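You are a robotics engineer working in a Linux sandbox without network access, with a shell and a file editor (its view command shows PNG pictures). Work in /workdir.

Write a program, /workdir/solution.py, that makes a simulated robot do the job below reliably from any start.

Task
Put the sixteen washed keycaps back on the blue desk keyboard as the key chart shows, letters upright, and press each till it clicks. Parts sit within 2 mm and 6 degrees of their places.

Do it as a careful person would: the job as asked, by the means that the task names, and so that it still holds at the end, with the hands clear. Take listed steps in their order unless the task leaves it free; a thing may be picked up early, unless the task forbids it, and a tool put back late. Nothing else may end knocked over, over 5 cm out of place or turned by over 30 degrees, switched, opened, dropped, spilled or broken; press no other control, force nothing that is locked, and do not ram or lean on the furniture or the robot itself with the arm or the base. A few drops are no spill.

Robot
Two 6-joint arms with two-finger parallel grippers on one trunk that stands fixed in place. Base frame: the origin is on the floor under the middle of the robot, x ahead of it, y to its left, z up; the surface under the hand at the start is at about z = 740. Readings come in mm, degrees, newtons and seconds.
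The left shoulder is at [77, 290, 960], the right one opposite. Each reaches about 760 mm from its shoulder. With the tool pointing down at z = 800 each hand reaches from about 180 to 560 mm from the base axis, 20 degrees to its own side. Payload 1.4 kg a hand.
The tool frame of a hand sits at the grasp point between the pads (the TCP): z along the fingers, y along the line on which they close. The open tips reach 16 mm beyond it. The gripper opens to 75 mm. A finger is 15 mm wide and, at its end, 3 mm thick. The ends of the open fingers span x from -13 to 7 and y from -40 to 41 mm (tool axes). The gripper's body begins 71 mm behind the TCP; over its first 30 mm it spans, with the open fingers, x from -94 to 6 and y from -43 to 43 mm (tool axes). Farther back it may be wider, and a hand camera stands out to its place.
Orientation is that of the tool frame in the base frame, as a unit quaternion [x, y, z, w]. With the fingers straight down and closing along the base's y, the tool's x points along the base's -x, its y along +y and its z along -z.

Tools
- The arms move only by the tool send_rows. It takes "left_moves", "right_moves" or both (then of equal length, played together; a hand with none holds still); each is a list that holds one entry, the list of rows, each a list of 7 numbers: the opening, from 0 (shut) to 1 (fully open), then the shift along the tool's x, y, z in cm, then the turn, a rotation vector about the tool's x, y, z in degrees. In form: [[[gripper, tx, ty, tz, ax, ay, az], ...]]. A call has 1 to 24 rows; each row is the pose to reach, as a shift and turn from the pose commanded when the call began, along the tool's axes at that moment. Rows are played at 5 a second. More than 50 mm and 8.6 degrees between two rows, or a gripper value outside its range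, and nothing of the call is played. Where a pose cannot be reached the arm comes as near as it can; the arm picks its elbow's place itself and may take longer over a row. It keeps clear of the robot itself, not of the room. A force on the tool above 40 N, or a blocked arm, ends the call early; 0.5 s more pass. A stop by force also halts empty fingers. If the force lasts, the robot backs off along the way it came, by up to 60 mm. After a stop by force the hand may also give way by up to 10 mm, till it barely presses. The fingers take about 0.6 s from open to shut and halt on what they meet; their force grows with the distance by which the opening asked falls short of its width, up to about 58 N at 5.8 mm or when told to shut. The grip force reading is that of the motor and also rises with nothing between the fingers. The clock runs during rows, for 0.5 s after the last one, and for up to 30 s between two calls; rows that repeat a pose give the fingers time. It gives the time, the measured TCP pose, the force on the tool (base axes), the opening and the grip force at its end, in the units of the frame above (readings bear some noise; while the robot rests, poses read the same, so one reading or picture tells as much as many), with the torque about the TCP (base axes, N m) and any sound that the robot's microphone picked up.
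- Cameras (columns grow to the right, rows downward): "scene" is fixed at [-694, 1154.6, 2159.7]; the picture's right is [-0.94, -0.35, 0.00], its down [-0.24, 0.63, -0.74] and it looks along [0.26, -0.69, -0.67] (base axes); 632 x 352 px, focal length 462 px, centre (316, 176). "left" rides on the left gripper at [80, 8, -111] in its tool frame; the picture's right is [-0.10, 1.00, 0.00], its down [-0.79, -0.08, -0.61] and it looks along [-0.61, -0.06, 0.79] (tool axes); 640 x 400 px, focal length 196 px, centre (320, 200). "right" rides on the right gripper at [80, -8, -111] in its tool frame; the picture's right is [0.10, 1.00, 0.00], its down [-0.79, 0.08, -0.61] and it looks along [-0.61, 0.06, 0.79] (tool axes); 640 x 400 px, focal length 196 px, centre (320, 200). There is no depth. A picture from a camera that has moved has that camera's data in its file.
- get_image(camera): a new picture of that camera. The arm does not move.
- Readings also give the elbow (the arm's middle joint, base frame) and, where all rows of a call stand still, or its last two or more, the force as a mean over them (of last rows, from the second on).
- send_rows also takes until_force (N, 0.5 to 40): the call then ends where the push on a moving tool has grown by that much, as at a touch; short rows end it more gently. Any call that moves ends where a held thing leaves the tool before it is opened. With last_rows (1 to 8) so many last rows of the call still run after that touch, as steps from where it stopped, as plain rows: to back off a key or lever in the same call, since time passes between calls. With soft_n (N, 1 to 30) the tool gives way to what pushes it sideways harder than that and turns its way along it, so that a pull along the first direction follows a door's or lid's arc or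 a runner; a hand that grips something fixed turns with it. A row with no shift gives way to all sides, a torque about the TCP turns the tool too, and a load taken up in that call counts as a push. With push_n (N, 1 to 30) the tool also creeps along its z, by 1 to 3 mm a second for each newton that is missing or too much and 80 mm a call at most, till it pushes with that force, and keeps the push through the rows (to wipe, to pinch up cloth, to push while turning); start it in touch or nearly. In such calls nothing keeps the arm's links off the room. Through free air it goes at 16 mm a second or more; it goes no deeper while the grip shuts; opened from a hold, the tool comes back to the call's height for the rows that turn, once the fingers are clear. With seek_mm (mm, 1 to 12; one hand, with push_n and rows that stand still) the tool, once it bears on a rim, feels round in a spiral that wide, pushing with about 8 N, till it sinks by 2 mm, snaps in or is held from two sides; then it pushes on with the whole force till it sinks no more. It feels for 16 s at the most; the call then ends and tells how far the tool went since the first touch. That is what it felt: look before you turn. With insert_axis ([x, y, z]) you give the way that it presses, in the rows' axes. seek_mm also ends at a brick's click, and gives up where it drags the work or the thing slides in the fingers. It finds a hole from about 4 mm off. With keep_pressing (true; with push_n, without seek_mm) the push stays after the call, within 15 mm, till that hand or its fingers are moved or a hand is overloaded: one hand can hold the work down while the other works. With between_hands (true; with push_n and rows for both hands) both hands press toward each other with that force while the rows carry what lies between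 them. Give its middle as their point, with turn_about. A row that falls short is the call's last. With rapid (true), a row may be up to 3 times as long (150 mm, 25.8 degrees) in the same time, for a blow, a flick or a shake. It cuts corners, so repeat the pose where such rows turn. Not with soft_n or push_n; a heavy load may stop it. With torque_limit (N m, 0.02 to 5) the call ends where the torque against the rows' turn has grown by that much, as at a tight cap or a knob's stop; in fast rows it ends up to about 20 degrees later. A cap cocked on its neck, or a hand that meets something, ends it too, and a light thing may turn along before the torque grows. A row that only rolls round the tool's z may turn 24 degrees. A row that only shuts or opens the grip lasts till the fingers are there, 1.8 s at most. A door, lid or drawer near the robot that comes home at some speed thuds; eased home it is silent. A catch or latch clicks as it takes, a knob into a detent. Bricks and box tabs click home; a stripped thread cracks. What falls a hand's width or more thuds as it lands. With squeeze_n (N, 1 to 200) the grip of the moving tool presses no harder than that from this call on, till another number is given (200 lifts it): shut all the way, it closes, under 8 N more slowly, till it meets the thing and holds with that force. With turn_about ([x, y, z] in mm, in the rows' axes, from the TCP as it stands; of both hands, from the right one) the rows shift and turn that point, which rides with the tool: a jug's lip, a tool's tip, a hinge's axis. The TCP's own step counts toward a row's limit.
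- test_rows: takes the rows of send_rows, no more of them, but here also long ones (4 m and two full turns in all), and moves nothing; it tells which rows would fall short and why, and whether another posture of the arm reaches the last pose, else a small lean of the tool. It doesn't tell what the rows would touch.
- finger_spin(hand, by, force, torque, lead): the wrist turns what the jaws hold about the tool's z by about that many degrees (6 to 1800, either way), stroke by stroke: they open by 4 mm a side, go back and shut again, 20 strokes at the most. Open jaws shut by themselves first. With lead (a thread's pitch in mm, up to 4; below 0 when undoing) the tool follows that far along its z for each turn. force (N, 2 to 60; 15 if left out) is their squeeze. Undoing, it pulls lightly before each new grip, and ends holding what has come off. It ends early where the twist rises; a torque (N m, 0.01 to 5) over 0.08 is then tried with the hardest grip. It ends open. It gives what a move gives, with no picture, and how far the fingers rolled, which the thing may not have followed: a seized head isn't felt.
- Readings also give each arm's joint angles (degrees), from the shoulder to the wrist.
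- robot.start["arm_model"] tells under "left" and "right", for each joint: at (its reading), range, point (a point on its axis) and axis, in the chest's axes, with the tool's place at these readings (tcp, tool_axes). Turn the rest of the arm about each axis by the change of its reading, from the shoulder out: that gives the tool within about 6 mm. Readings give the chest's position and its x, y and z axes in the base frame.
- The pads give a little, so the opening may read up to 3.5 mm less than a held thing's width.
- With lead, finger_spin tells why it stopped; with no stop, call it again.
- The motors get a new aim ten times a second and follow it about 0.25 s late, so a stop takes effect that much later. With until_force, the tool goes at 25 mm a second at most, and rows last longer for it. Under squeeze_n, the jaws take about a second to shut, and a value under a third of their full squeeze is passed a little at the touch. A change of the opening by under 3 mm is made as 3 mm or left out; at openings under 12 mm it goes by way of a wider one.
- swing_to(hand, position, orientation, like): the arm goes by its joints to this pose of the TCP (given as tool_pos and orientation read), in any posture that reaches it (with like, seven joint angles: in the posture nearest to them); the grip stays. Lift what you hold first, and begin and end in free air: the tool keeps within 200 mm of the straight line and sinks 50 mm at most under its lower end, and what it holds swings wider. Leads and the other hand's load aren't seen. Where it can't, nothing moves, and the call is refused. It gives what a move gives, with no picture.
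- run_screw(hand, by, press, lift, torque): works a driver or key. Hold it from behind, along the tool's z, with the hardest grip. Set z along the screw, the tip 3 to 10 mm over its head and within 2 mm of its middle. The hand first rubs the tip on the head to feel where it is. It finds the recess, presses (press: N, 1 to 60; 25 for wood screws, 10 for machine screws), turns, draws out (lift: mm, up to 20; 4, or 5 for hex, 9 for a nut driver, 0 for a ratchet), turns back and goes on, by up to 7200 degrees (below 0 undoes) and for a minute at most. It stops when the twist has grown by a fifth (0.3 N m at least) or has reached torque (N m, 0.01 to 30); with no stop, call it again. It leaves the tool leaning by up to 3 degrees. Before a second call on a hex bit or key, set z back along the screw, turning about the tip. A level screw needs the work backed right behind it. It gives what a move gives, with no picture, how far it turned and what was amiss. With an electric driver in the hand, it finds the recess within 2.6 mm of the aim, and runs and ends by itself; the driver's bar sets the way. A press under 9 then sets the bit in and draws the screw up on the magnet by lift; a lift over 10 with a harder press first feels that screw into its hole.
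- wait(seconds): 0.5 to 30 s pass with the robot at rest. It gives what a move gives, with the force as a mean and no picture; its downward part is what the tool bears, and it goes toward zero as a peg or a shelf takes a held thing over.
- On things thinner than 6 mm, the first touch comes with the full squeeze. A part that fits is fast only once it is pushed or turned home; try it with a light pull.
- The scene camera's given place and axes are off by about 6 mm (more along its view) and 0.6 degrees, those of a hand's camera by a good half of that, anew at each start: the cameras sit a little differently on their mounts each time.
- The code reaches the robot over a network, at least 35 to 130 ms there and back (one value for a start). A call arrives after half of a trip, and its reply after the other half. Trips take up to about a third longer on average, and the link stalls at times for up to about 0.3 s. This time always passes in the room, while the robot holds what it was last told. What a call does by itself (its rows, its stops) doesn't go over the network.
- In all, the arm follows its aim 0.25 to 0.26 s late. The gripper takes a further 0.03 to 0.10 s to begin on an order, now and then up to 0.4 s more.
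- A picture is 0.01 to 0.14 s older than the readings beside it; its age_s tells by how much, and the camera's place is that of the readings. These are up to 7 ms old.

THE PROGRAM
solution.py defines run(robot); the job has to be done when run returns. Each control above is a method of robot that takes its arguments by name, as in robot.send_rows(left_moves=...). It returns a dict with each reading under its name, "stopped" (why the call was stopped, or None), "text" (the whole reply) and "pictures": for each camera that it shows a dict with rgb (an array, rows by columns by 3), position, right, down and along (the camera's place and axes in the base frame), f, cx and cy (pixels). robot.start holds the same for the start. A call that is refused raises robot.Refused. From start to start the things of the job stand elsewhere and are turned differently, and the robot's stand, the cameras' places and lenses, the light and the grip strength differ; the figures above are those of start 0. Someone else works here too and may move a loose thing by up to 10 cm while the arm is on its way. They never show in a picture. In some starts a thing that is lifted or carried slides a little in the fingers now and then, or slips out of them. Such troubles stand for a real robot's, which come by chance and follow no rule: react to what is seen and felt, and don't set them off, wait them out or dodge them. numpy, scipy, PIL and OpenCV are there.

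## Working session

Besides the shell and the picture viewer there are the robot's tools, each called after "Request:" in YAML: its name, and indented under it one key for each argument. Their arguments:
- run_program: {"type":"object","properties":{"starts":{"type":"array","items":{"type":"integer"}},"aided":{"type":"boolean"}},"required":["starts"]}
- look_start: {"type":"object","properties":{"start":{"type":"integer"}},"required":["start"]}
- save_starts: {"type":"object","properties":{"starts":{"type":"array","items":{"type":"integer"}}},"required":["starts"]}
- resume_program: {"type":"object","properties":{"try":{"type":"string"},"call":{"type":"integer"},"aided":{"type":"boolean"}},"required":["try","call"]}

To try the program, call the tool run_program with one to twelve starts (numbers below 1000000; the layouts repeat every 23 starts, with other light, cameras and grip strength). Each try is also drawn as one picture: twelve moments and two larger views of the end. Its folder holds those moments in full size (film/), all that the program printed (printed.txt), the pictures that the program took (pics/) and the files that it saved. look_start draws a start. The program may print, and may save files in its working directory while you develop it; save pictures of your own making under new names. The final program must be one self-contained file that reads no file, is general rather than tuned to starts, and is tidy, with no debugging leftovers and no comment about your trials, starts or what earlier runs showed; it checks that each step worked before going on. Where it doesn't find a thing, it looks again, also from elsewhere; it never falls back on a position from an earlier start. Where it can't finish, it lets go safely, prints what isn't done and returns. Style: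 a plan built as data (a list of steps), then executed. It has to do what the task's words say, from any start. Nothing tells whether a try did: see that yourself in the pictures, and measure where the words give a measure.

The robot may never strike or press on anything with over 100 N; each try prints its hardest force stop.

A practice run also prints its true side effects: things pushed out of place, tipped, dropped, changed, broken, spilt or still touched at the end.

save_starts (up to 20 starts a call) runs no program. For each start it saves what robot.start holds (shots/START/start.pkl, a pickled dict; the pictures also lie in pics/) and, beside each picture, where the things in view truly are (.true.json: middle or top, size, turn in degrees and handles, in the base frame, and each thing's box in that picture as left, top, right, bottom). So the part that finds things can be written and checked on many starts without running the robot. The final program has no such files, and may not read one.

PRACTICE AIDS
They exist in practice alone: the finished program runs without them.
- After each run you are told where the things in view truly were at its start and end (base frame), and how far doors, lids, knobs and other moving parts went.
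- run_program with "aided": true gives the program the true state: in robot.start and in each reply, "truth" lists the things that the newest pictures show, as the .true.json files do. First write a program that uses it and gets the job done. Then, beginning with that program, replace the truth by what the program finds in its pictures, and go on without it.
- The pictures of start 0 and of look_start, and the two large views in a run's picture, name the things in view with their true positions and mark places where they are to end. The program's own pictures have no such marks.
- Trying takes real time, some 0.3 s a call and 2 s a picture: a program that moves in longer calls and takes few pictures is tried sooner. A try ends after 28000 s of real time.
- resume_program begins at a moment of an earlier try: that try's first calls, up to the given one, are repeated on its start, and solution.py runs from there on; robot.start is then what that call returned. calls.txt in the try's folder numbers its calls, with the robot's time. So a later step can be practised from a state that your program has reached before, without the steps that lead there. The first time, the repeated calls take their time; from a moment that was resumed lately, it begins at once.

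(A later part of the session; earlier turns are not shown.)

```bash
cd /workdir && cat src/p5_plan.py
```

```text
# ---------------------------------------------------------------- choosing grasps and viewpoints

GRIP_HEIGHT = 5.5  # of the fingers' lowest edge over the cap's base
FINGER_ROOM = 4.5  # beside a cap, for each open finger
HOVER = 45.0
CARRY_HEIGHT = KEY_TOPS + 14
TRAVEL_HEIGHT = 805.0
PITCHES = (0, 12, -12, 20, -20, 27, -27, 33, -33, 38, 43, 47)
CAMERA_AT_TIP = np.array([78.0, 0.0, -127.0])
HAND_BODY = np.r_[box((4, -46, -96), (-48, 0, 48), (-87, -120)), box((-5, -87), (-40, 40), (-190, -260)),
                  CAMERA_AT_TIP + box((-22, 22), (-30, 0, 30), (-20, 14)), box((30,), (-20, 20), (-110,))]
TRUNK = (shift(0, 0, 900), (140, 370, 60))

Grasp = namedtuple("Grasp", "side hold width pitch skew")  # hold: the tip's pose in the cap's frame
Move = namedtuple("Move", "cost grasp goal")  # goal: the cap's pose when it is let go, or None for its stem


def lowest_edge(pitch):
    """The point of the fingers' ends that meets a cap's sloping sides."""
    return np.array([5 * np.clip(pitch / 12, -1, 1), 0, 0])


def hand_points(opening):
    """Points on the outside of the hand, in the tip's frame."""
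    fingers = [(x, sign * (opening / 2 + thickness), -up)
               for up, thickness in ((0, 2.6), (8, 3.8), (16, 5), (24, 6.3), (40, 11), (60, 19))
               for x in (5, -up / 2, -5 - up) for sign in (1, -1)]
    return np.r_[fingers, HAND_BODY]


def box_distance(points, T, half):
    """The distance from the nearest of the points to a box with its middle at T."""
    outside = np.abs(apply(inverse(T), points)) - half
    return float((np.linalg.norm(np.maximum(outside, 0), axis=1) + np.minimum(outside.max(1), 0)).min())


def shortfall(value, least, ample):
    """A cost that rises from 0 at `ample` to 1 at `least`, and is infinite below."""
    return math.inf if value < least else max(0.0, (ample - value) / (ample - least)) ** 2


def pick_pose(T, grasp):
    """The tip's pose for gripping a cap that lies at T; the closing fingers undo a skew."""
    return T @ turn("z", grasp.skew) @ grasp.hold


def pick_opening(grasp):
    skew = math.radians(abs(grasp.skew))
    return grasp.width * (math.cos(skew) + math.sin(skew)) + 2 * FINGER_ROOM


def same_grasp(a, b):
    return a.side == b.side and length(between(a.hold, b.hold)[3:]) < 45


def grasps(key, T):
    """Ways to hold a cap that lies at T by two opposite sides."""
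    for side, yaw, pitch in itertools.product(SIDES, (0, 90, 180, 270), PITCHES):
        width = 2 * key.half if yaw % 180 else 18.0
        across = (T @ turn("z", yaw))[:3, 1]
        if width > 45 or abs(across[2]) > 0.3:
            continue
        if upright(T):
            hold = level(0, 0, GRIP_HEIGHT, yaw) @ turn("y", 180 - pitch) @ shift(*-lowest_edge(pitch))
        else:
            frame = level(*apply(T, (0, 0, 1)), math.degrees(math.atan2(-across[0], across[1])))
            hold = inverse(T) @ frame @ turn("y", 180 - pitch) @ shift(z=3.5)
        yield Grasp(side, hold, width, pitch, 0)


def grasp_cost(grasp):
    return (grasp.pitch / 25) ** 2 + 0.3 * (grasp.pitch != 0) + 0.4 * (grasp.width > 19) + abs(grasp.skew) / 10


def resting(key, T):
    """A cap with the orientation of T on the table, over the origin."""
    return on_table(key, shift(*-middle(T)) @ T)


def tumbles(key, T, grasp):
    """Tilts in which to let go of an overturned cap so that it falls on a face nearer its base."""
    goal, slack = (SIDE_TILT, 22) if tilt(T) > 150 else (0, 42)
    for pitch in PITCHES:
        rest = resting(key, pick_pose(T, grasp) @ turn("y", grasp.pitch - pitch) @ inverse(grasp.hold))
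        if abs(tilt(rest) - goal) < slack:
            lowest = apply(rest @ grasp.hold, hand_points(grasp.width)[:6])[:, 2].min()
            cost = 4 * ((tilt(rest) - goal) / slack) ** 2 + (pitch / 30) ** 2
            yield cost, shift(z=max(1.0, TABLE + 3 - lowest)) @ rest


class Planner:
    """Rates poses of the hands for reach and clearance, and picks the next move of a cap."""

    def __init__(self, scene):
        self.scene = scene

    def reach_cost(self, side, T):
        q = self.scene.estimate.joints(side, T)
        across = -SIDES[side] * T[1, 3]
        return (shortfall(joint_room(q), 5, 15) + 2 * shortfall(q[2] - STRAIGHT_ELBOW, 20, 50)
                + shortfall(260 - across, 0, 160))

    def pose_cost(self, side, T, opening, name=None, on_keyboard=False):
        """How awkward it is to come down to this pose; the cap `name` is no obstacle."""
        cost = self.reach_cost(side, T)
        if cost == math.inf:
            return cost
        cost = max(cost, self.reach_cost(side, shift(z=HOVER) @ T))
        points = apply(T, hand_points(opening))
        body = points[-len(HAND_BODY):]
        cost += shortfall(body[:, 2].min() - TABLE, 8, 30) + shortfall(points[:, 2].min() - TABLE, 1, 2)
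        cost += 2 * shortfall(box_distance(np.r_[body, body + (0, 0, HOVER)], *TRUNK), 8, 30)
        if not self.scene.has_keyboard or cost == math.inf:
            return cost
        board = self.scene.pose("keyboard") @ shift(z=-13)
        cost += shortfall(box_distance(body, board, (*BOARD_HALF, 13)), 3, 20)
        if on_keyboard:
            return cost
        cost += 2 * shortfall(box_distance(points, board, (*BOARD_HALF, 13)), -2, 8)
        for other in self.scene.lying - {name}:
            place = self.scene.pose(other) @ shift(z=CAP_HEIGHT / 2)
            if length(place[:2, 3] - T[:2, 3]) < 220:
                cost += 2 * shortfall(box_distance(points, place, (KEYS[other].half, 9, 5.5)), -4, 6)
        low = points[(points[:, 2] < TABLE + 45) & (np.linalg.norm(points[:, :2] - T[:2, 3], axis=1) > 25)]
        return cost + 0.1 * np.count_nonzero(~self.scene.is_bare(low))

    def pick_cost(self, key, T, grasp):
        return self.pose_cost(grasp.side, pick_pose(T, grasp), pick_opening(grasp), key.name)

    def is_free(self, key, spot):
        """Whether there is bare table all round the spot, away from the keyboard and the other caps."""
        room = key.half + 22
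        ring = box(np.linspace(-room, room, 7), np.linspace(-room, room, 7), (0,))[:, :2]
        ring = ring[np.linalg.norm(ring, axis=1) <= room + 1]
        return (box_distance([(*spot, KEY_TOPS)], self.scene.pose("keyboard"), (*BOARD_HALF, 1)) > room + 10
                and self.scene.is_bare(spot + ring).all()
                and all(length(spot - self.scene.place(other)) > room + KEYS[other].half
                        for other in self.scene.lying - {key.name}))

    def free_spots(self, key, *places):
        """Free spots with what it costs to go by them between these places, cheapest first."""
        spots = [spot for spot in box(range(240, 580, 30), range(-360, 361, 30), (0,))[:, :2] if self.is_free(key, spot)]
        return sorted(((sum(length(spot - place) for place in places) / 400, spot) for spot in spots), key=first)

    def best_spot(self, key, spots, rest, needs, limit=math.inf):
        """The cheapest way to stand the cap as `rest` on a spot, so that it suits the grasps `needs`."""
        best = math.inf, None
        for way, spot in spots:
            for yaw in range(0, 360, 30) if way < limit else ():
                cost, goal = way, level(*spot, 0, yaw) @ rest
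                for grasp in needs:
                    cost += self.pick_cost(key, goal, grasp) if cost < limit else 0
                if cost < limit:
                    best, limit = (cost, goal), cost
        return best

    def stem_cost(self, key, side, held):
        """The cost of bringing a cap so held to its stem, and the pose held: a blank cap fits both ways round."""
        options = [(0.0, held), (0.3 if key.legend is None else math.inf, held @ turn("z", 180))]
        return min(((cost + self.pose_cost(side, self.scene.slot(key) @ inverse(pose), 18, on_keyboard=True), pose)
                    for cost, pose in cheapest(options, 2)), key=first)

    def endings(self, key, T, grasp):
        """What a grasp can achieve, and at what cost: the stem for an upright cap, else a tumble."""
        if upright(T):
            return [(2 * grasp_cost(grasp) + self.stem_cost(key, grasp.side, inverse(grasp.hold))[0], None)]
        return list(tumbles(key, T, grasp))

    def next_move(self, key, avoid=()):
        """The cheapest next move: straight to an ending, or to a free spot from which one can be reached."""
        T, best = self.scene.pose(key.name), Move(math.inf, None, None)
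        spots = self.free_spots(key, T[:2, 3], self.scene.slot(key)[:2, 3])
        picks, ends, moves = [], [], []
        for grasp in grasps(key, T):
            doubt = 2 * sum(same_grasp(grasp, other) for other in avoid)
            pick = self.pick_cost(key, T, grasp) + doubt
            picks.append((pick + grasp_cost(grasp) / 2, grasp))
            for cost, goal in self.endings(key, T, grasp):
                ends.append((cost + doubt, grasp))
                moves.append(Move(pick + cost, grasp, goal))
            if key.half < 10 and grasp.pitch > 25 and upright(T):
                for skewed in (grasp._replace(skew=skew) for skew in (-28, -14, 14, 28)):
                    picks.append((self.pick_cost(key, T, skewed) + doubt + grasp_cost(skewed) / 2, skewed))
        for cost, grasp, goal in cheapest(moves, 6):
            if goal is not None:
                more, goal = self.best_spot(key, spots, goal, [grasp], best.cost - cost)
                cost += more
            if cost < best.cost:
                best = Move(cost, grasp, goal)
        for (pick, now), (end, later) in itertools.product(cheapest(picks, 4), cheapest(ends, 4)):
            cost = pick + end + 2
            more, goal = self.best_spot(key, spots, resting(key, T), [later, now._replace(skew=0)], best.cost - cost)
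            if cost + more < best.cost:
                best = Move(cost + more, now, goal)
        if best.grasp is None:
            raise Trouble("no hand can bring it to its stem")
        return best

    def viewpoints(self, spot, height):
        """Sides and poses from which a hand's camera looks down on the spot, best first."""
        views = []
        for side, swing, back in itertools.product(SIDES, (0, -45, 45, -90, 90), range(0, 200, 30)):
            out = np.asarray(spot, float) - SHOULDER[side][:2]
            yaw = math.degrees(math.atan2(out[1], out[0])) + swing
            T = level(*(spot - back * out / length(out)), height, yaw) @ shift(28) @ DOWN
            cost = self.pose_cost(side, T, FULL_OPENING, on_keyboard=True) + back / 40 + abs(swing) / 90
            views.append((cost, side, swing, T))
        best = {}
        for cost, side, swing, T in cheapest(views, len(views)):
            best.setdefault((side, swing), (cost, side, T))
        return list(best.values())
```

```bash
cd /workdir && cat src/p6_job.py
```

```text
# ---------------------------------------------------------------- the job

CARRY_SQUEEZE, PUSH_SQUEEZE = 10, 14
PUSH_FORCES = (6, 12, 17, 22, 27)
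WIDTH_SLOPE = 5 / 11  # by how much a cap narrows for each millimetre of height
SURVEY_SPOTS = [np.array([x, y]) for x in (480, 300, 620) for y in (100, -100, 300, -300)]


class Job:
    """The steps of the plan."""

    def __init__(self, robot):
        self.scene = Scene()
        self.planner = Planner(self.scene)
        self.arms = {side: Arm(robot, side, self.scene.estimate) for side in SIDES}

    # ---- getting about and looking

    def park(self, side):
        arm = self.arms[side]
        if not arm.parked:
            arm.travel(shift(270, 450 * SIDES[side], 950) @ DOWN, 880)
            arm.parked = True

    def use(self, side):
        """This arm, with the other one out of its way."""
        for other in SIDES.keys() - {side}:
            self.park(other)
        return self.arms[side]

    def view(self, side, T):
        """Take in what the camera shows from this pose; tell whether that includes the keyboard."""
        arm = self.use(side)
        arm.asked_opening = FULL_OPENING
        arm.travel(T, TRAVEL_HEIGHT)
        arm.set_opening(FULL_OPENING)
        picture = arm.look()
        found = self.scene.see_keyboard(picture)
        if self.scene.has_keyboard:
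            self.scene.see_table(picture)
        return picture, found

    def view_spot(self, spot, height, rank=0, sides=SIDES):
        views = [(cost + self.arms[side].parked, side, T)
                 for cost, side, T in self.planner.viewpoints(spot, height) if side in sides]
        if not views:
            return None, False
        return self.view(*sorted(views, key=first)[rank % len(views)][1:])

    def measure_fingers(self, side):
        """Find where the camera truly sits, from pictures of the fingers against bare table."""
        arm = self.use(side)
        for x, y in ((260, 380), (250, 220), (330, 300), (400, 120), (260, 60), (450, 250)):
            arm.travel(shift(x, y * SIDES[side], 840) @ turn("y", 195), TRAVEL_HEIGHT)
            pictures = []
            for opening in (FULL_OPENING, 58, 42, 26):
                arm.set_opening(opening)
                pictures.append(arm.look())
            mount = fit_mount(pictures)
            if mount is not None:
                arm.mount = mount
                return
        raise Trouble(f"the {side} fingers do not show clearly")

    def find_keyboard(self):
        last = self.scene.pose("keyboard")[:2, 3] if self.scene.has_keyboard else (420, 0)
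        for spot in [last, *SURVEY_SPOTS]:
            picture, found = self.view_spot(spot, 900)
            if found:
                return
            guesses = keyboard_guesses(picture, self.scene.camera(picture), set(WASHED) - self.scene.seated) if picture else []
            if guesses and self.view_spot(guesses[0][:2, 3], 850)[1]:
                return
        raise Trouble("the keyboard is not to be seen")

    def learn_arm(self, side):
        """Look at the keyboard from several postures, which shows the arm's errors."""
        for rank, (along, height) in enumerate(((0, 860), (70, 830), (-70, 830), (0, 900))):
            self.view_spot(apply(self.scene.pose("keyboard"), (along, 0, 0))[:2], height, rank, [side])

    def find_caps(self, names):
        """Look where these caps were last, at what lies unread, and round the table, till they are found."""
        scene = self.scene
        for rank, height in enumerate((820, 810, 840)):
            visited = []
            while missing := [name for name in names if name not in scene.lying | scene.seated]:
                last = [scene.place(name) for name in missing if name in scene.estimate.placed]
                near = last[0] if last else scene.pose("keyboard")[:2, 3]
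                unread, others = (sorted(spots, key=lambda spot: length(spot - near)) for spots in (scene.unread, SURVEY_SPOTS))
                views = [(spot, height + 20) for spot in last] + [(spot, height) for spot in unread]
                views += [(spot, height + 60) for spot in others]
                views = [view for view in views if all(length(view[0] - spot) > 20 for spot in visited)]
                if not views:
                    break
                visited.append(views[0][0])
                self.view_spot(*views[0], rank)

    # ---- handling a cap

    def hover_over(self, arm, key, grasp):
        """Bring the open hand over the cap and make sure that the grasp still suits it."""
        scene, planned = self.scene, self.scene.pose(key.name)
        hover = shift(z=HOVER) @ pick_pose(planned, grasp)
        arm.asked_opening = pick_opening(grasp)
        arm.travel(hover, hover[2, 3] + 5)
        arm.shake(arm.aim(hover))
        picture = arm.look()
        scene.see_keyboard(picture)
        if key.name not in scene.see_table(picture) and not (key.name in scene.lying and scene.track_cap(picture, key)):
            scene.lying.discard(key.name)
            raise Moved("it is not where it was")
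        change = between(planned, scene.pose(key.name))
        if length(change[:3]) > 15 or length(change[3:]) > 15:
            raise Moved("it has been moved")
        if self.planner.pick_cost(key, scene.pose(key.name), grasp) == math.inf:
            raise Moved("there is no longer room for the hand")

    def close_in(self, arm, key, grasp, height, tolerance):
        """Bring the open fingers to this height over their grasp, by what the camera shows."""
        for _ in range(3):
            arm.settle(shift(z=height) @ pick_pose(self.scene.pose(key.name), grasp), tolerance, 3)
            picture = arm.look()
            self.scene.see_keyboard(picture, search=False)
            self.scene.track_cap(picture, key)
            miss = arm.tip()[:3, 3] - pick_pose(self.scene.pose(key.name), grasp)[:3, 3] - (0, 0, height)
            if length(miss[:2]) < tolerance[0] + 0.8 and abs(miss[2]) < tolerance[1] + 0.5:
                return

    def grip(self, arm, key, grasp):
        """Shut the fingers on the cap; give its pose in the tip's frame, or None if the grip is a poor one."""
        T = self.scene.pose(key.name)
        hold = inverse(T) @ arm.tip()
        arm.set_opening(0, squeeze_n=CARRY_SQUEEZE)
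        arm.set_opening(0)
        height = (grasp.width - arm.opening) / WIDTH_SLOPE
        if not upright(T) or grasp.skew:
            return inverse(grasp.hold) if -3 < height < 8.5 else None
        if 1.5 < height < 10:
            self.scene.estimate.feel(arm.side, arm.q, lowest_edge(grasp.pitch), TABLE + height)
        if abs(height - GRIP_HEIGHT) > 2:
            return None
        across = grasp.hold[:3, 1]  # the fingers centre the cap and square it
        hold = turn("z", math.degrees(math.asin(np.cross(hold[:3, 1], across)[2]))) @ hold
        hold[:3, 3] -= across * (across @ hold[:3, 3])
        hold[2, 3] += height - apply(hold, lowest_edge(grasp.pitch))[2]
        return inverse(hold)

    def pick(self, arm, key, grasp):
        """Grip the cap and lift it."""
        self.hover_over(arm, key, grasp)
        self.close_in(arm, key, grasp, 13, (2.0, 2.5))
        for _ in range(3):
            self.close_in(arm, key, grasp, 0, (1.2, 1.0))
            held = self.grip(arm, key, grasp)
            if held is not None:
                break
            arm.set_opening(pick_opening(grasp))
            if not self.scene.track_cap(arm.look(), key):
                self.scene.lying.discard(key.name)
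                self.scene.fallen.add(key.name)
                raise Trouble("it got away from the fingers")
        else:
            raise Trouble("no good grip on it")
        arm.load = Load(key, grasp, held, arm.opening)
        self.scene.lying.discard(key.name)
        self.scene.fallen.add(key.name)
        arm.rise(arm.tip()[2, 3] + CARRY_HEIGHT - TABLE, step=6)

    def check_load(self, arm, picture):
        """Make sure by its legend that the right cap is held the right way round, and note how it has slid."""
        key, grasp, held, opening = arm.load
        if abs(arm.opening - opening) > 1.2:
            raise Trouble("it has slid in the fingers")
        camera = inverse(arm.mount)
        if key.legend is None or picture.sharpness(camera @ held @ shift(z=CAP_HEIGHT)) < 0.85:
            return
        held = held @ shift(*find_legend(picture, camera @ held @ shift(z=CAP_HEIGHT), key, 4)[1])
        score, reading, T = read_cap(picture, camera @ held, [KEYS[name] for name in WASHED if KEYS[name].half == key.half])[0]
        if score < 0.6 or reading.name != key.name or length(between(camera @ held, T)) > 1:
            raise Trouble("its legend does not show as it should")
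        arm.load = arm.load._replace(pose=held)

    def release(self, arm, room):
        """Open the fingers by so much on each side and draw them up and out."""
        arm.load = None
        arm.set_opening(arm.opening + 2 * room)
        arm.shake(arm.aim(shift(z=12) @ arm.tip()), 1.2)
        arm.rise(TRAVEL_HEIGHT - 15)

    def set_down(self, arm, goal, check=True):
        """Carry the load to this pose on the table and let it go."""
        key, _, held, _ = arm.load
        T = goal @ inverse(held)
        arm.travel(shift(z=CARRY_HEIGHT - TABLE) @ T, step=25)
        picture = arm.look()
        self.scene.see_keyboard(picture)
        self.scene.see_table(picture)
        if check and not self.planner.is_free(key, goal[:2, 3]):
            raise Moved("the spot for it is no longer free")
        arm.settle(shift(z=10) @ T, (3, 2), 2)
        arm.settle(T, (3, 1.2), 3)
        self.scene.estimate.put(key.name, goal, 3)
        if tilt(goal) < 1:
            self.scene.lying.add(key.name)
        self.release(arm, FINGER_ROOM + 1)

    def line_up(self, arm, key, held):
        """Bring the hand to just over the cap's stem; give the tip's pose for the cap to be home."""
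        scene, low = self.scene, False
        for _ in range(8):
            cost, held = self.planner.stem_cost(key, arm.side, arm.load.pose if arm.load else held)
            if cost == math.inf:
                raise Moved("the hand can no longer reach the stem")
            home, base = scene.slot(key) @ inverse(held), held[:3, 3]
            over = shift(z=CAP_HEIGHT + 4) @ home
            miss = apply(arm.tip(), base) - apply(over, base)
            if low and length(miss[:2]) < 1.4 and length(between(arm.tip(), over)[3:]) < 2:
                return home, base
            low = length(miss[:2]) < 12 and length(between(arm.tip(), over)[3:]) < 12
            if low:
                arm.settle(over, (0.9, 1.5), 4, base)
            else:
                carry = shift(z=CARRY_HEIGHT - KEY_TOPS - 4) @ over
                arm.travel(carry, carry[2, 3], step=25)
            picture = arm.look()
            scene.estimate.loosen("keyboard", 0.3)
            if not scene.see_keyboard(picture):
                raise KeyboardGone("the keyboard is not where it was")
            if arm.load:
                self.check_load(arm, picture)
        raise Trouble("the hand does not come to rest over the stem")

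    def push_home(self, arm, home, base):
        """Go down and push, harder and harder, till the cap clicks; tell whether it did."""
        arm.clicked = False
        arm.settle(shift(z=5) @ home, (1.0, 2.0), 3, base)
        if arm.tip()[2, 3] < home[2, 3] + 9:
            for force in PUSH_FORCES:
                if not arm.clicked:
                    arm.push(home, force, squeeze_n=PUSH_SQUEEZE)
            arm.shake(arm.aim(arm.tip()), 1.2)
        self.scene.estimate.loosen("keyboard", 1.5)
        return arm.clicked

    def insert(self, arm):
        """Carry the load to its stem and push it down till it clicks."""
        key = arm.load.key
        for _ in range(2):
            if self.push_home(arm, *self.line_up(arm, key, arm.load.pose)):
                self.scene.seated.add(key.name)
                self.scene.fallen.discard(key.name)
                return self.release(arm, 1.7)
            arm.rise(CARRY_HEIGHT + GRIP_HEIGHT, step=5)
        raise Trouble("it does not click")

    def let_go(self, arm):
        """Free the hand; a cap that it still holds goes back on the table."""
        for tries_left in (2, 1, 0):
            if arm.load:
                key, grasp, held, _ = arm.load
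                with contextlib.suppress(Trouble):
                    arm.rise(CARRY_HEIGHT + GRIP_HEIGHT)
                    spots = self.planner.free_spots(key, arm.tip()[:2, 3])
                    rest = resting(key, self.scene.pose(key.name))
                    goal = self.planner.best_spot(key, spots, rest, [grasp._replace(skew=0)])[1]
                    self.set_down(arm, self.scene.pose(key.name) if goal is None else goal, tries_left)
        arm.rise(TRAVEL_HEIGHT - 15)

    def seat(self, name, limit):
        """Bring one cap home, by way of free spots where that is needed, unless a move costs over `limit`."""
        key, failed = KEYS[name], []
        for _ in range(12):
            self.find_caps([name])
            if name in self.scene.seated:
                return
            if name not in self.scene.lying:
                raise Trouble("it is not to be seen")
            move = self.planner.next_move(key, failed)
            if move.cost > limit:
                return
            arm = self.use(move.grasp.side)
            try:
                self.pick(arm, key, move.grasp)
                if move.goal is None:
                    self.insert(arm)
                else:
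                    self.set_down(arm, move.goal)
            except Trouble as trouble:
                if not isinstance(trouble, Moved):
                    failed.append(move.grasp)
                self.let_go(arm)
                if isinstance(trouble, KeyboardGone):
                    self.find_keyboard()
        raise Trouble("it would not go home")


def make_plan():
    """The steps in their order, each a method of Job and its arguments."""
    return [
        *((Job.measure_fingers, side) for side in SIDES),
        (Job.find_keyboard,),
        *((Job.learn_arm, side) for side in SIDES),
        (Job.find_caps, WASHED),
        *((Job.seat, name, limit) for limit in (3.5, math.inf) for name in WASHED),
        *((Job.park, side) for side in SIDES),
    ]


def run(robot):
    job = Job(robot)
    for step, *arguments in make_plan():
        try:
            step(job, *arguments)
        except Trouble as trouble:
            print(f"{step.__name__} {arguments}: {trouble}")
    print("not done:", [name for name in WASHED if name not in job.scene.seated])
```

```bash
cd /workdir && cat dev/build.py dev/debug.py dev/sum.py dev/sh.sh dev/off.py; cat /tmp/t6.py; ls runs | tail -30
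```

```text
exec(open('/workdir/dev/load.py').read())
s=source(PARTS)
if 'final' not in sys.argv:
    s+=open('/workdir/dev/debug.py').read()
    for f in sys.argv[1:]: s+='\n'+open(f).read()
open('/workdir/solution.py','w').write(s); compile(s,'s','exec'); print(len(s.split('\n')),'lines')


# ======== development instrumentation ========
import pickle as _pk, time as _time, traceback as _tb, functools as _ft
np.set_printoptions(precision=2, suppress=True, linewidth=220)
_OUT = open('out.txt', 'w'); _LOG = []; _S = dict(n=0, t=0, truth={}, pic=0)
def P(*a): print('[%d %.0fs]' % (_S['n'], _S['t']), *a, file=_OUT, flush=True)
_NM = {'three': '3', 'seven': '7', 'back': 'Back', 'tab': 'Tab', 'enter': 'Enter', 'space': 'Space', 'blue': 'keyboard'}
def _short(n):
    w = n.split(); return w[1].upper() if w[0] == 'letter' else _NM.get(w[0], n)
class _Robot:
    def __init__(s, r): s._r = r; s.start = r.start; s.Refused = r.Refused
    def __getattr__(s, k):
        f = getattr(s._r, k)
        def g(**kw):
            r = f(**kw); _S['n'] += 1
            if 'time' in r: _S['t'] = r['time']
            if r.get('truth'): _S['truth'] = {_short(t['name']): t for t in r['truth']}
            ex = [l for l in r['text'].split('\n') if l and not l.startswith(('left joints', 'right joints', 'left_', 'right_', 'chest', 'head', 'time', 'stops so'))] if k == 'send_rows' else []
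            if ex: P('   !', ex)
            _S['reply'] = r if k == 'send_rows' else _S.get('reply')
            return r
        return g
def _wrap(cls, name, before=None, after=None):
    f = getattr(cls, name, None)
    if f is None: return
    @_ft.wraps(f)
    def g(s, *a, **k):
        if before: before(s, *a, **k)
        try: r = f(s, *a, **k)
        except Trouble as e:
            if cls is not Arm and not getattr(e, 'told', 0): P('  X', name, type(e).__name__, e); e.told = 1
            raise
        if after: after(s, r, *a, **k)
        return r
    setattr(cls, name, g)
def _tr(n):
    t = _S['truth'].get(n); return t and (t['centre'], t['yaw'], t['tilt'], t['foot_top_z'])
def _g(g): return '%s p%d s%d w%d' % (g.side, g.pitch, g.skew, g.width)
def _look(s, r):
    r.n = _S['n']; _LOG.append(dict(k='look', n=_S['n'], side=s.side, q=s.q, opening=s.opening, mount=s.mount, tip=s.tip(), truth=_S['truth'], step=_S.get('step'), load=s.load and (s.load.key.name, s.load.pose),
        board=s.estimate.pose('keyboard') if 'keyboard' in s.estimate.placed else None, seated=set(_S['job'].scene.seated)))
_wrap(Arm, 'look', after=_look)
def _settled(s, r, T, tolerance=0, tries=0, point=(0, 0, 0)): P('    settle', r, apply(s.tip(), point) - apply(T, point), 'droop', s.droop)
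_wrap(Arm, 'settle', after=_settled)
_wrap(Arm, 'push', after=lambda s, r, T, force, **k: P('    push', force, 'off', s.tip()[:3, 3] - T[:3, 3], 'F', _S['reply'][s.side + '_contact_force'], 'open', s.opening, s.clicked))
_wrap(Estimate, 'feel', before=lambda s, side, q, point, height: P('    feel h %.2f est %.2f' % (height - TABLE, apply(s.tip(side, q), point)[2] - TABLE)))
_see = Estimate.see
def _see2(s, picture, name, rough, points, pixels, noise):
    rel = lambda: inverse(s.pose(name)) @ s.tip(picture.side, picture.q)
    a = rel() if name in s.placed else None
    r = _see(s, picture, name, rough, points, pixels, noise)
    _LOG.append(dict(k='see', n=picture.n, name=name, points=points, pixels=pixels, ok=r, pose=s.pose(name) if name in s.placed else None, tip=s.tip(picture.side, picture.q)))
    if a is not None and (name == 'keyboard' or _S.get('step') == name or not r): P('    see', name, len(points), r, 'tip change', rel()[:3, 3] - a[:3, 3], '%.2f deg' % length(between(a, rel())[3:]))
    return r
Estimate.see = _see2
_wrap(Job, '__init__', before=lambda s, robot: _S.update(job=s))
_wrap(Job, 'view', after=lambda s, r, side, T: P(' view', side, T[:3, 3].round(), round(heading(T @ DOWN)), r[1], 'lying', len(s.scene.lying), 'unread', len(s.scene.unread), _tr(_S.get('step')) or ''))
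_wrap(Job, 'measure_fingers', after=lambda s, r, side: P('mount', side, s.arms[side].mount[:3, 3] + (2, 0, 16)))
def _seat(s, name, limit):
    _S['step'] = name
    if name not in s.scene.seated: P('== seat', name, limit)
_wrap(Job, 'seat', before=_seat)
_wrap(Planner, 'next_move', after=lambda s, r, key, *a: P('  move %.1f' % r.cost, _g(r.grasp), 'stem' if r.goal is None else (r.goal[:3, 3].round().tolist(), round(tilt(r.goal)))))
_wrap(Job, 'pick', before=lambda s, arm, key, g: P('  pick', key.name, _g(g), s.scene.pose(key.name)[:3, 3].round(), round(heading(s.scene.pose(key.name))), 'tilt', round(tilt(s.scene.pose(key.name)))))
_wrap(Job, 'grip', after=lambda s, r, arm, key, g: P('    grip', arm.opening, None if r is None else between(inverse(g.hold), r)))
def _chk(s, arm, picture): _S['before'] = arm.load.pose
_wrap(Job, 'check_load', before=_chk, after=lambda s, r, arm, picture: P('    load', between(_S['before'], arm.load.pose)[:2], arm.opening))
_wrap(Job, 'set_down', before=lambda s, arm, goal, *a: P('  set down', goal[:3, 3].round(), round(heading(goal))))
_wrap(Job, 'insert', before=lambda s, arm: (P('  insert'), _S.update(ins=arm.load)), after=lambda s, r, arm: P('  OK', _S['ins'].key.name))
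for _n in 'line_up hover_over find_keyboard let_go press'.split(): _wrap(Job, _n)
def _rel(s, arm, room):
    if room < 3 and CHECK:
        key, g, held, _ = arm.load; p = arm.look()
        ok = s.scene.see_keyboard(p, search=False)
        P('    seated vs held', ok, between(s.scene.slot(key), arm.tip() @ held), 'prior', between(s.scene.slot(key), arm.tip() @ _S['ins'].pose)[:3], _tr(key.name))
        _LOG.append(dict(k='seated', n=p.n, name=key.name, grasp=tuple(g), held=held, prior=_S['ins'].pose, true=inverse(arm.tip()) @ s.scene.slot(key)))
_wrap(Job, 'release', before=_rel)
CHECK = True
_run = run
def run(robot):
    t = _time.time()
    try: _run(_Robot(robot))
    except Exception: P(_tb.format_exc()); print('CRASH')
    P('done', 'real %.0f' % (_time.time() - t), 'missing', [n for n in WASHED if n not in _S['job'].scene.seated]); _pk.dump(_LOG, open('log.pkl', 'wb'))
import sys,re,collections
for d in sys.argv[1:]:
    L=open(f'/workdir/runs/{d}/out.txt').read().split('\n'); print('=====',d, L[-2][-80:])
    line=''; views=0
    for l in L:
        m=re.match(r'\[(\d+) (\d+)s\] *(.*)',l)
        if not m:
            if l: print(l[:200])
            continue
        n,t=m[1],m[3]
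        if t.startswith('view'): views+=1; continue
        if t.startswith(('== seat','pick','X','OK')) and views: line+=' v%d'%views; views=0
        if t.startswith('== seat'):
            if ' ' in line.strip() or line.endswith('OK'): print(line)
            line='%s@%s:'%(t.split()[2],n)
        elif t.startswith('pick'): w=t.split(); line+=' '+w[2][0]+w[3][1:]+(w[4] if w[4]!='s0' else '')+('' if w[-1]=='0' else 't'+w[-1])
        elif t.startswith('set down'): line+='>put'
        elif t.startswith('insert'): line+='>ins'
        elif t.startswith('OK'): line+=' OK'
        elif t.startswith('X'):
            w=t.split(); s=' '.join(w[3:])
            for a,b in (('slipped','SLIP'),('has been moved','mv'),('it is not where','gone'),('does not click','NOCLICK'),('come to rest','NOREST'),('legend','LEGEND'),('slid in','SLID'),('keyboard is not','KBD'),('no good grip','GRIP'),('got away','AWAY'),('not to be seen','UNSEEN'),('no longer free','TAKEN'),('no longer room','ROOM'),('no longer reach','REACH'),('would not go','GIVEUP'),('force','FORCE')):
                if a in s: s=b
            line+='(%s@%s)'%(s[:40],n) if s not in('mv','gone') else '(%s)'%s
    print(line)
#!/bin/bash
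awk -v a=$2 -v b=$3 '{n=substr($1,2)+0; if(n>=a&&n<=b) print}' /workdir/runs/$1/out.txt | grep -v "${5:-see }" | sed -E 's/ +/ /g; s/ [0-9]+s\]/]/; s/droop.*//' | cut -c1-${4:-150}
exec(open('/workdir/dev/load.py').read())
exec(source(PARTS))
np.set_printoptions(precision=2, suppress=True, linewidth=200)
exec(open('/workdir/dev/lay.py').read().split("if __name__")[0])
def campose(j):
    T=np.eye(4); T[:3,:3]=Rotation.from_matrix(np.array([j['right'],j['down'],j['along']]).T).as_matrix(); T[:3,3]=j['position']; return T
def tippose(r,side):
    T=np.eye(4); T[:3,:3]=Rotation.from_quat(r[side+'_orientation']).as_matrix(); T[:3,3]=r[side+'_tool_pos']; return T@TCP_TO_TIP
def given_mount(s,side):
    st=pickle.load(open(f'/workdir/shots/{s}/start.pkl','rb')); return inverse(tippose(st,side))@campose(st['pictures'][side])
def loadpic(f,side,given,mount,opening):
    j=json.load(open(f[:-4]+'.json')); j['rgb']=cv2.imread(f)[:,:,::-1]
    return Picture(j,side,backward(side,campose(j)@inverse(given)),opening,mount)
exec(open('/workdir/dev/off.py').read())
import time
for s in range(23):
    L=layout(s); sc=Scene(); k=L['blue desk keyboard']; sc.estimate.put('keyboard',level(*k['centre'][:2],766,k['yaw'])); sc.has_keyboard=True; sc.bare[:]=True
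    for n in WASHED:
        if n in L: sc.estimate.put(n,level(*L[n]['centre'][:2],740,L[n]['yaw'])); sc.lying.add(n)
    pl=Planner(sc); o=[]; t=time.time()
    for n in WASHED:
        if n not in L: continue
        d=''
        for i in range(4):
            try: m=pl.next_move(KEYS[n])
            except Trouble: d+='FAIL'; break
            d+='%s%d%s '%(m.grasp.side[0],m.grasp.pitch,'s%d'%m.grasp.skew if m.grasp.skew else '')
            if m.goal is None: break
            sc.estimate.put(n,m.goal)
        sc.lying.discard(n)
        if d not in('l0 ','r0 '): o.append(f'{n}:{d.strip()}')
    print(s,'%.0fs'%(time.time()-t),' | '.join(o))
004_start3
005_start12
005_start17
005_start3
005_start7
006_start7
007_start7
008_start7
009_start3
010_start7
011_start7
012_start7
013_start7
014_start15
014_start3
014_start7
015_start3
016_start12
016_start3
016_start9
017_start12
018_start12
018_start20
018_start3
018_start9
019_start12
019_start21
019_start3
019_start9
020_start9
```

```bash
cd /workdir && python3 dev/sum.py 019_start3 019_start9 019_start12 019_start21 | cut -c1-260; ls runs/019_start3 | head; cat dev/load.py dev/lay.py
```

```text
===== 019_start3 [4245 8765s] done real 5171 missing ['Back', 'Enter', 'R', 'Y']
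Space@73: l0>ins OK
Tab@106: l0>ins OK
Back@137: r27(GRIP@180)
Enter@181: r0>ins(KBD@195)>put v2 r0>ins(KBD@224)>put v1 r0>ins(KBD@249)>put v2 r0>ins(KBD@277)>put v1 r0>ins(KBD@303)>put v2 r0>ins(KBD@330)>put v2 r0>ins(KBD@356)>put v1 r0>ins(KBD@379)>put v2 r0(gone) v2 r0>ins(KBD@428)>put v2 r0>ins(KBD@456)>put v2 r0>ins(
W@493: r0>put l0>ins OK
R@550: l0(stopped in row 1 (left hand): the held t@564) l0(SLIP@576) v1 l0(stopped in row 3 (left hand): the held t@597) r0(SLIP@618) v1 r0(GRIP@649) r0>put l0>ins(SLIP@688) v98(UNSEEN@1023)
Y@1023: l0>ins(SLIP@1046) v95(UNSEEN@1383)
P@1383: r0>ins OK
D@1421: l0(stopped in row 1 (left hand): the held t@1432) r12(GRIP@1498) l0(stopped in row 3 (left hand): the held t@1509) l0(SLIP@1537) v1 l0t1(mv) l0(SLIP@1554) v1 l0t1(mv) l0(SLIP@1572) v1 l0t1(mv) l0>put l0>ins OK
G@1627: r0(AWAY@1676) v1 r0(GRIP@1743) r0>put l0>ins OK
K@1824: r27(GRIP@1888)
C@1889: l-20>put l0>ins OK
B@1931: l12>put l0>ins OK
Back@1989: r27(GRIP@2053) r27>put r0(GRIP@2157) r0(GRIP@2222) r0(GRIP@2287) r0(GRIP@2352) r0(GRIP@2417) r0(AWAY@2482) v1 r0(AWAY@2517) v1 r0(GRIP@2585) r0(GRIP@2650) r0(GRIP@2714)(GIVEUP@2715)
Enter@2715: r0(GRIP@2778) r0(FORCE@2797) r0>ins(SLID@2813)>put(SLIP@2814) v114(UNSEEN@3185)
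R@3185: v112(UNSEEN@3569)
Y@3569: v111(UNSEEN@3959)
K@3959: r27>ins OK
M@3989: l38>put l0>ins OK
3@4086: r-27>put l0>ins OK
7@4148: l33>put(TAKEN@4179)>put r0>ins(LEGEND@4203)>put r12>ins OK
===== 019_start9 [2696 5578s] done real 3395 missing ['Tab', 'G', '7']
Space@76: r20>ins OK
Back@105: r0>ins(KBD@118)>put v2 r0>ins(KBD@149)>put v2 r0>ins(LEGEND@180)>put r0>ins(KBD@202)>put v2 r0>ins OK
Enter@242: l0>put r0>ins(KBD@277)>put v2 r0>ins(KBD@304)>put v2 r0>ins(KBD@331)>put v2 r0>ins(KBD@357)>put v2 r0>ins(KBD@383)>put v2 r0(mv) r0>ins(LEGEND@413)>put r0>ins OK
W@447: r0(SLIP@457) v1 r0t1(GRIP@484) r0t1(mv) r0(SLIP@498) v1 r0t1(mv) r0(SLIP@515) v1 r0t1(GRIP@542) r0t1>put l0t1(SLIP@575) v1 l0t2(mv) l0>ins OK
Y@611: l20>ins OK
P@646: r0(SLIP@658) v1 r0t1(mv) r0(SLIP@675) v1 r0(SLIP@689) v1 r0t1(mv) r0>ins OK
D@720: l0(FORCE@735) v1 r0t1(mv) r0>put l0>ins(LEGEND@780)>put l0>ins OK
G@815: r12>ins(the arm could not go there@844)>put(SLIP@846) v99(UNSEEN@1186)
K@1186: r0>ins(LEGEND@1202)>put(TAKEN@1205)>put(SLIP@1209) v1 r0(ROOM@1216) l12>ins(the arm could not go there@1243)>put r0>ins OK
C@1284: l-12>ins OK
B@1314: r12>ins OK
M@1342: r0>ins OK
3@1367: l20>ins OK
Tab@1399: r27>put l0>ins(KBD@1432)>put(TAKEN@1435)>put v2 l0>ins(KBD@1468)>put v2 l0>ins(KBD@1499)>put v2 l0>ins(KBD@1531)>put v2 l0>ins(KBD@1561)>put v2 l0>ins(KBD@1592)>put v2 l0>ins(KBD@1623)>put v2 l0>ins(KBD@1653)>put v2 l0>ins(KBD@1685)>put v2 l0>ins(KBD
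R@1763: l27>put(TAKEN@1782)>put l20>put l0>ins OK
G@1852: v120(UNSEEN@2257)
7@2257: r0>put(SLIP@2268) v128(UNSEEN@2695)
===== 019_start12 [4469 8886s] done real 5400 missing ['Tab', 'B', '7']
Tab@71: r20>ins(SLIP@103) v102(UNSEEN@454)
Back@454: r0>ins(KBD@487)>put v1 r0>ins OK
Enter@527: r12>ins(KBD@543)>put v1 r0>ins(KBD@566)>put v1 r0>ins(KBD@591)>put v1 r0(mv) r-12>ins(LEGEND@620)>put r0>ins(KBD@645)>put v1 r0>ins(KBD@675)>put v1 r0>ins(KBD@699)>put v1 r0>ins(KBD@735)>put v1 r0>ins(KBD@758)>put v1 r0>ins(KBD@786)>put v1 r0>ins(KB
W@821: r12>ins(the arm could not go there@848)>put l0>ins OK
R@883: l12>ins(FORCE@903)>put l12>ins(the arm could not go there@936)>put r0(SLIP@960) v1 r0t1(mv) r0(SLIP@980) v1 r0t1(SLIP@994) v1 r0t1>ins OK
Y@1026: r0(SLIP@1038) v1 r0t1(FORCE@1055) l20>ins(NOREST@1109)>put r0>ins OK
P@1156: r-12>ins OK
D@1183: l0>ins(NOREST@1252)>put r0>ins OK
G@1300: r0>put r0>ins OK
K@1347: r0>ins OK
C@1377: r0>ins OK
B@1400: r0>ins(SLIP@1412) v145(UNSEEN@1907)
3@1907: r12>ins OK
7@1948: l0(SLIP@1961) v1 l0t1(GRIP@1993) l-12t1(mv) r0(SLIP@2013) v1 l-12t1(GRIP@2044) r12t1(mv) r0(GRIP@2105)
Space@2106: r27(GRIP@2169) r27(GRIP@2233) r27(GRIP@2297) r27(GRIP@2361) r27(GRIP@2425) r27(GRIP@2489) r27(gone) v1 r27(FORCE@2504) r33>put r0>ins OK
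Tab@2559: v148(UNSEEN@3074)
Enter@3074: r0>ins(KBD@3087)>put v1 r0>ins(LEGEND@3113)>put r0>ins(LEGEND@3139)>put r0>ins(LEGEND@3164)>put r0>ins(LEGEND@3189)>put r0>put(TAKEN@3212)>put r0(SLIP@3232) v1 r0(GRIP@3264) r0(mv) r0>ins(LEGEND@3281)>put r12>ins OK
B@3324: v150(UNSEEN@3834)
M@3834: l33>put r0>ins OK
7@3906: r0>ins(LEGEND@3927)>put r0>ins(SLIP@3972) v152(UNSEEN@4468)
===== 019_start21 [2330 4259s] done real 2721 missing ['Back', '3']
Space@105: r0>ins OK
Back@127: r0>ins(LEGEND@140)>put r0>ins(SLIP@165) v104(UNSEEN@514)
Enter@514: r0>ins OK
W@537: r12>ins(LEGEND@551)>put l0(SLIP@581) v1 l0t1>ins OK
R@613: r0>ins OK
P@643: r0>ins(LEGEND@657)>put(SLIP@661) v1 r0t1>ins(LEGEND@679)>put r0>ins OK
D@716: r-12>ins OK
G@748: r0>ins OK
K@770: r27>ins OK
C@800: l27>ins OK
B@825: r0>ins OK
M@852: l0>ins OK
3@883: r0(GRIP@938) r0>ins(SLIP@953) v121(UNSEEN@1357)
7@1357: l12>ins OK
Tab@1384: r0>ins OK
Back@1411: v127(UNSEEN@1831)
Y@1831: r38>put r0>ins OK
3@1875: v137(UNSEEN@2329)
calls.txt
film
film.png
log.pkl
out.txt
pics
printed.txt
solution.py
import base64,os,sys,pickle,glob,json
def source(parts):
    s=''.join(open(f'/workdir/src/{p}').read() for p in parts)
    b=base64.b64encode(open('/workdir/dev/sheet.png','rb').read()).decode()
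    return s.replace('@SHEET@','\n'.join(b[i:i+116] for i in range(0,len(b),116)))
PARTS=sorted(p for p in os.listdir('/workdir/src') if p.startswith('p') and p.endswith('.py'))
import json,pickle
NM={'three':'3','seven':'7','back':'Back','tab':'Tab','enter':'Enter','space':'Space'}
def short(n):
    w=n.split()
    if w[-1]!='keycap' and 'space' not in n: return n
    return w[1].upper() if w[0]=='letter' else NM.get(w[0],n)
def layout(s):
    d={}
    for c in ('left','right','scene'):
        for t in json.load(open(f'/workdir/shots/{s%23}/pics/000_{c}.true.json'))['things']: d[short(t['name'])]=t
    return d
if __name__=='__main__':
    for s in range(23):
        d=layout(s); k=d['blue desk keyboard']
        print(s,len([n for n in d if len(n)<6]),k['centre'][:2],k['yaw'],[(n,t['centre'],t['size'],t['yaw']) for n,t in d.items() if len(n)>5 and 'keyb' not in n] if s<3 else [(n[:9],t['centre'][:2],t['yaw']) for n,t in d.items() if 'chart' in n])
```

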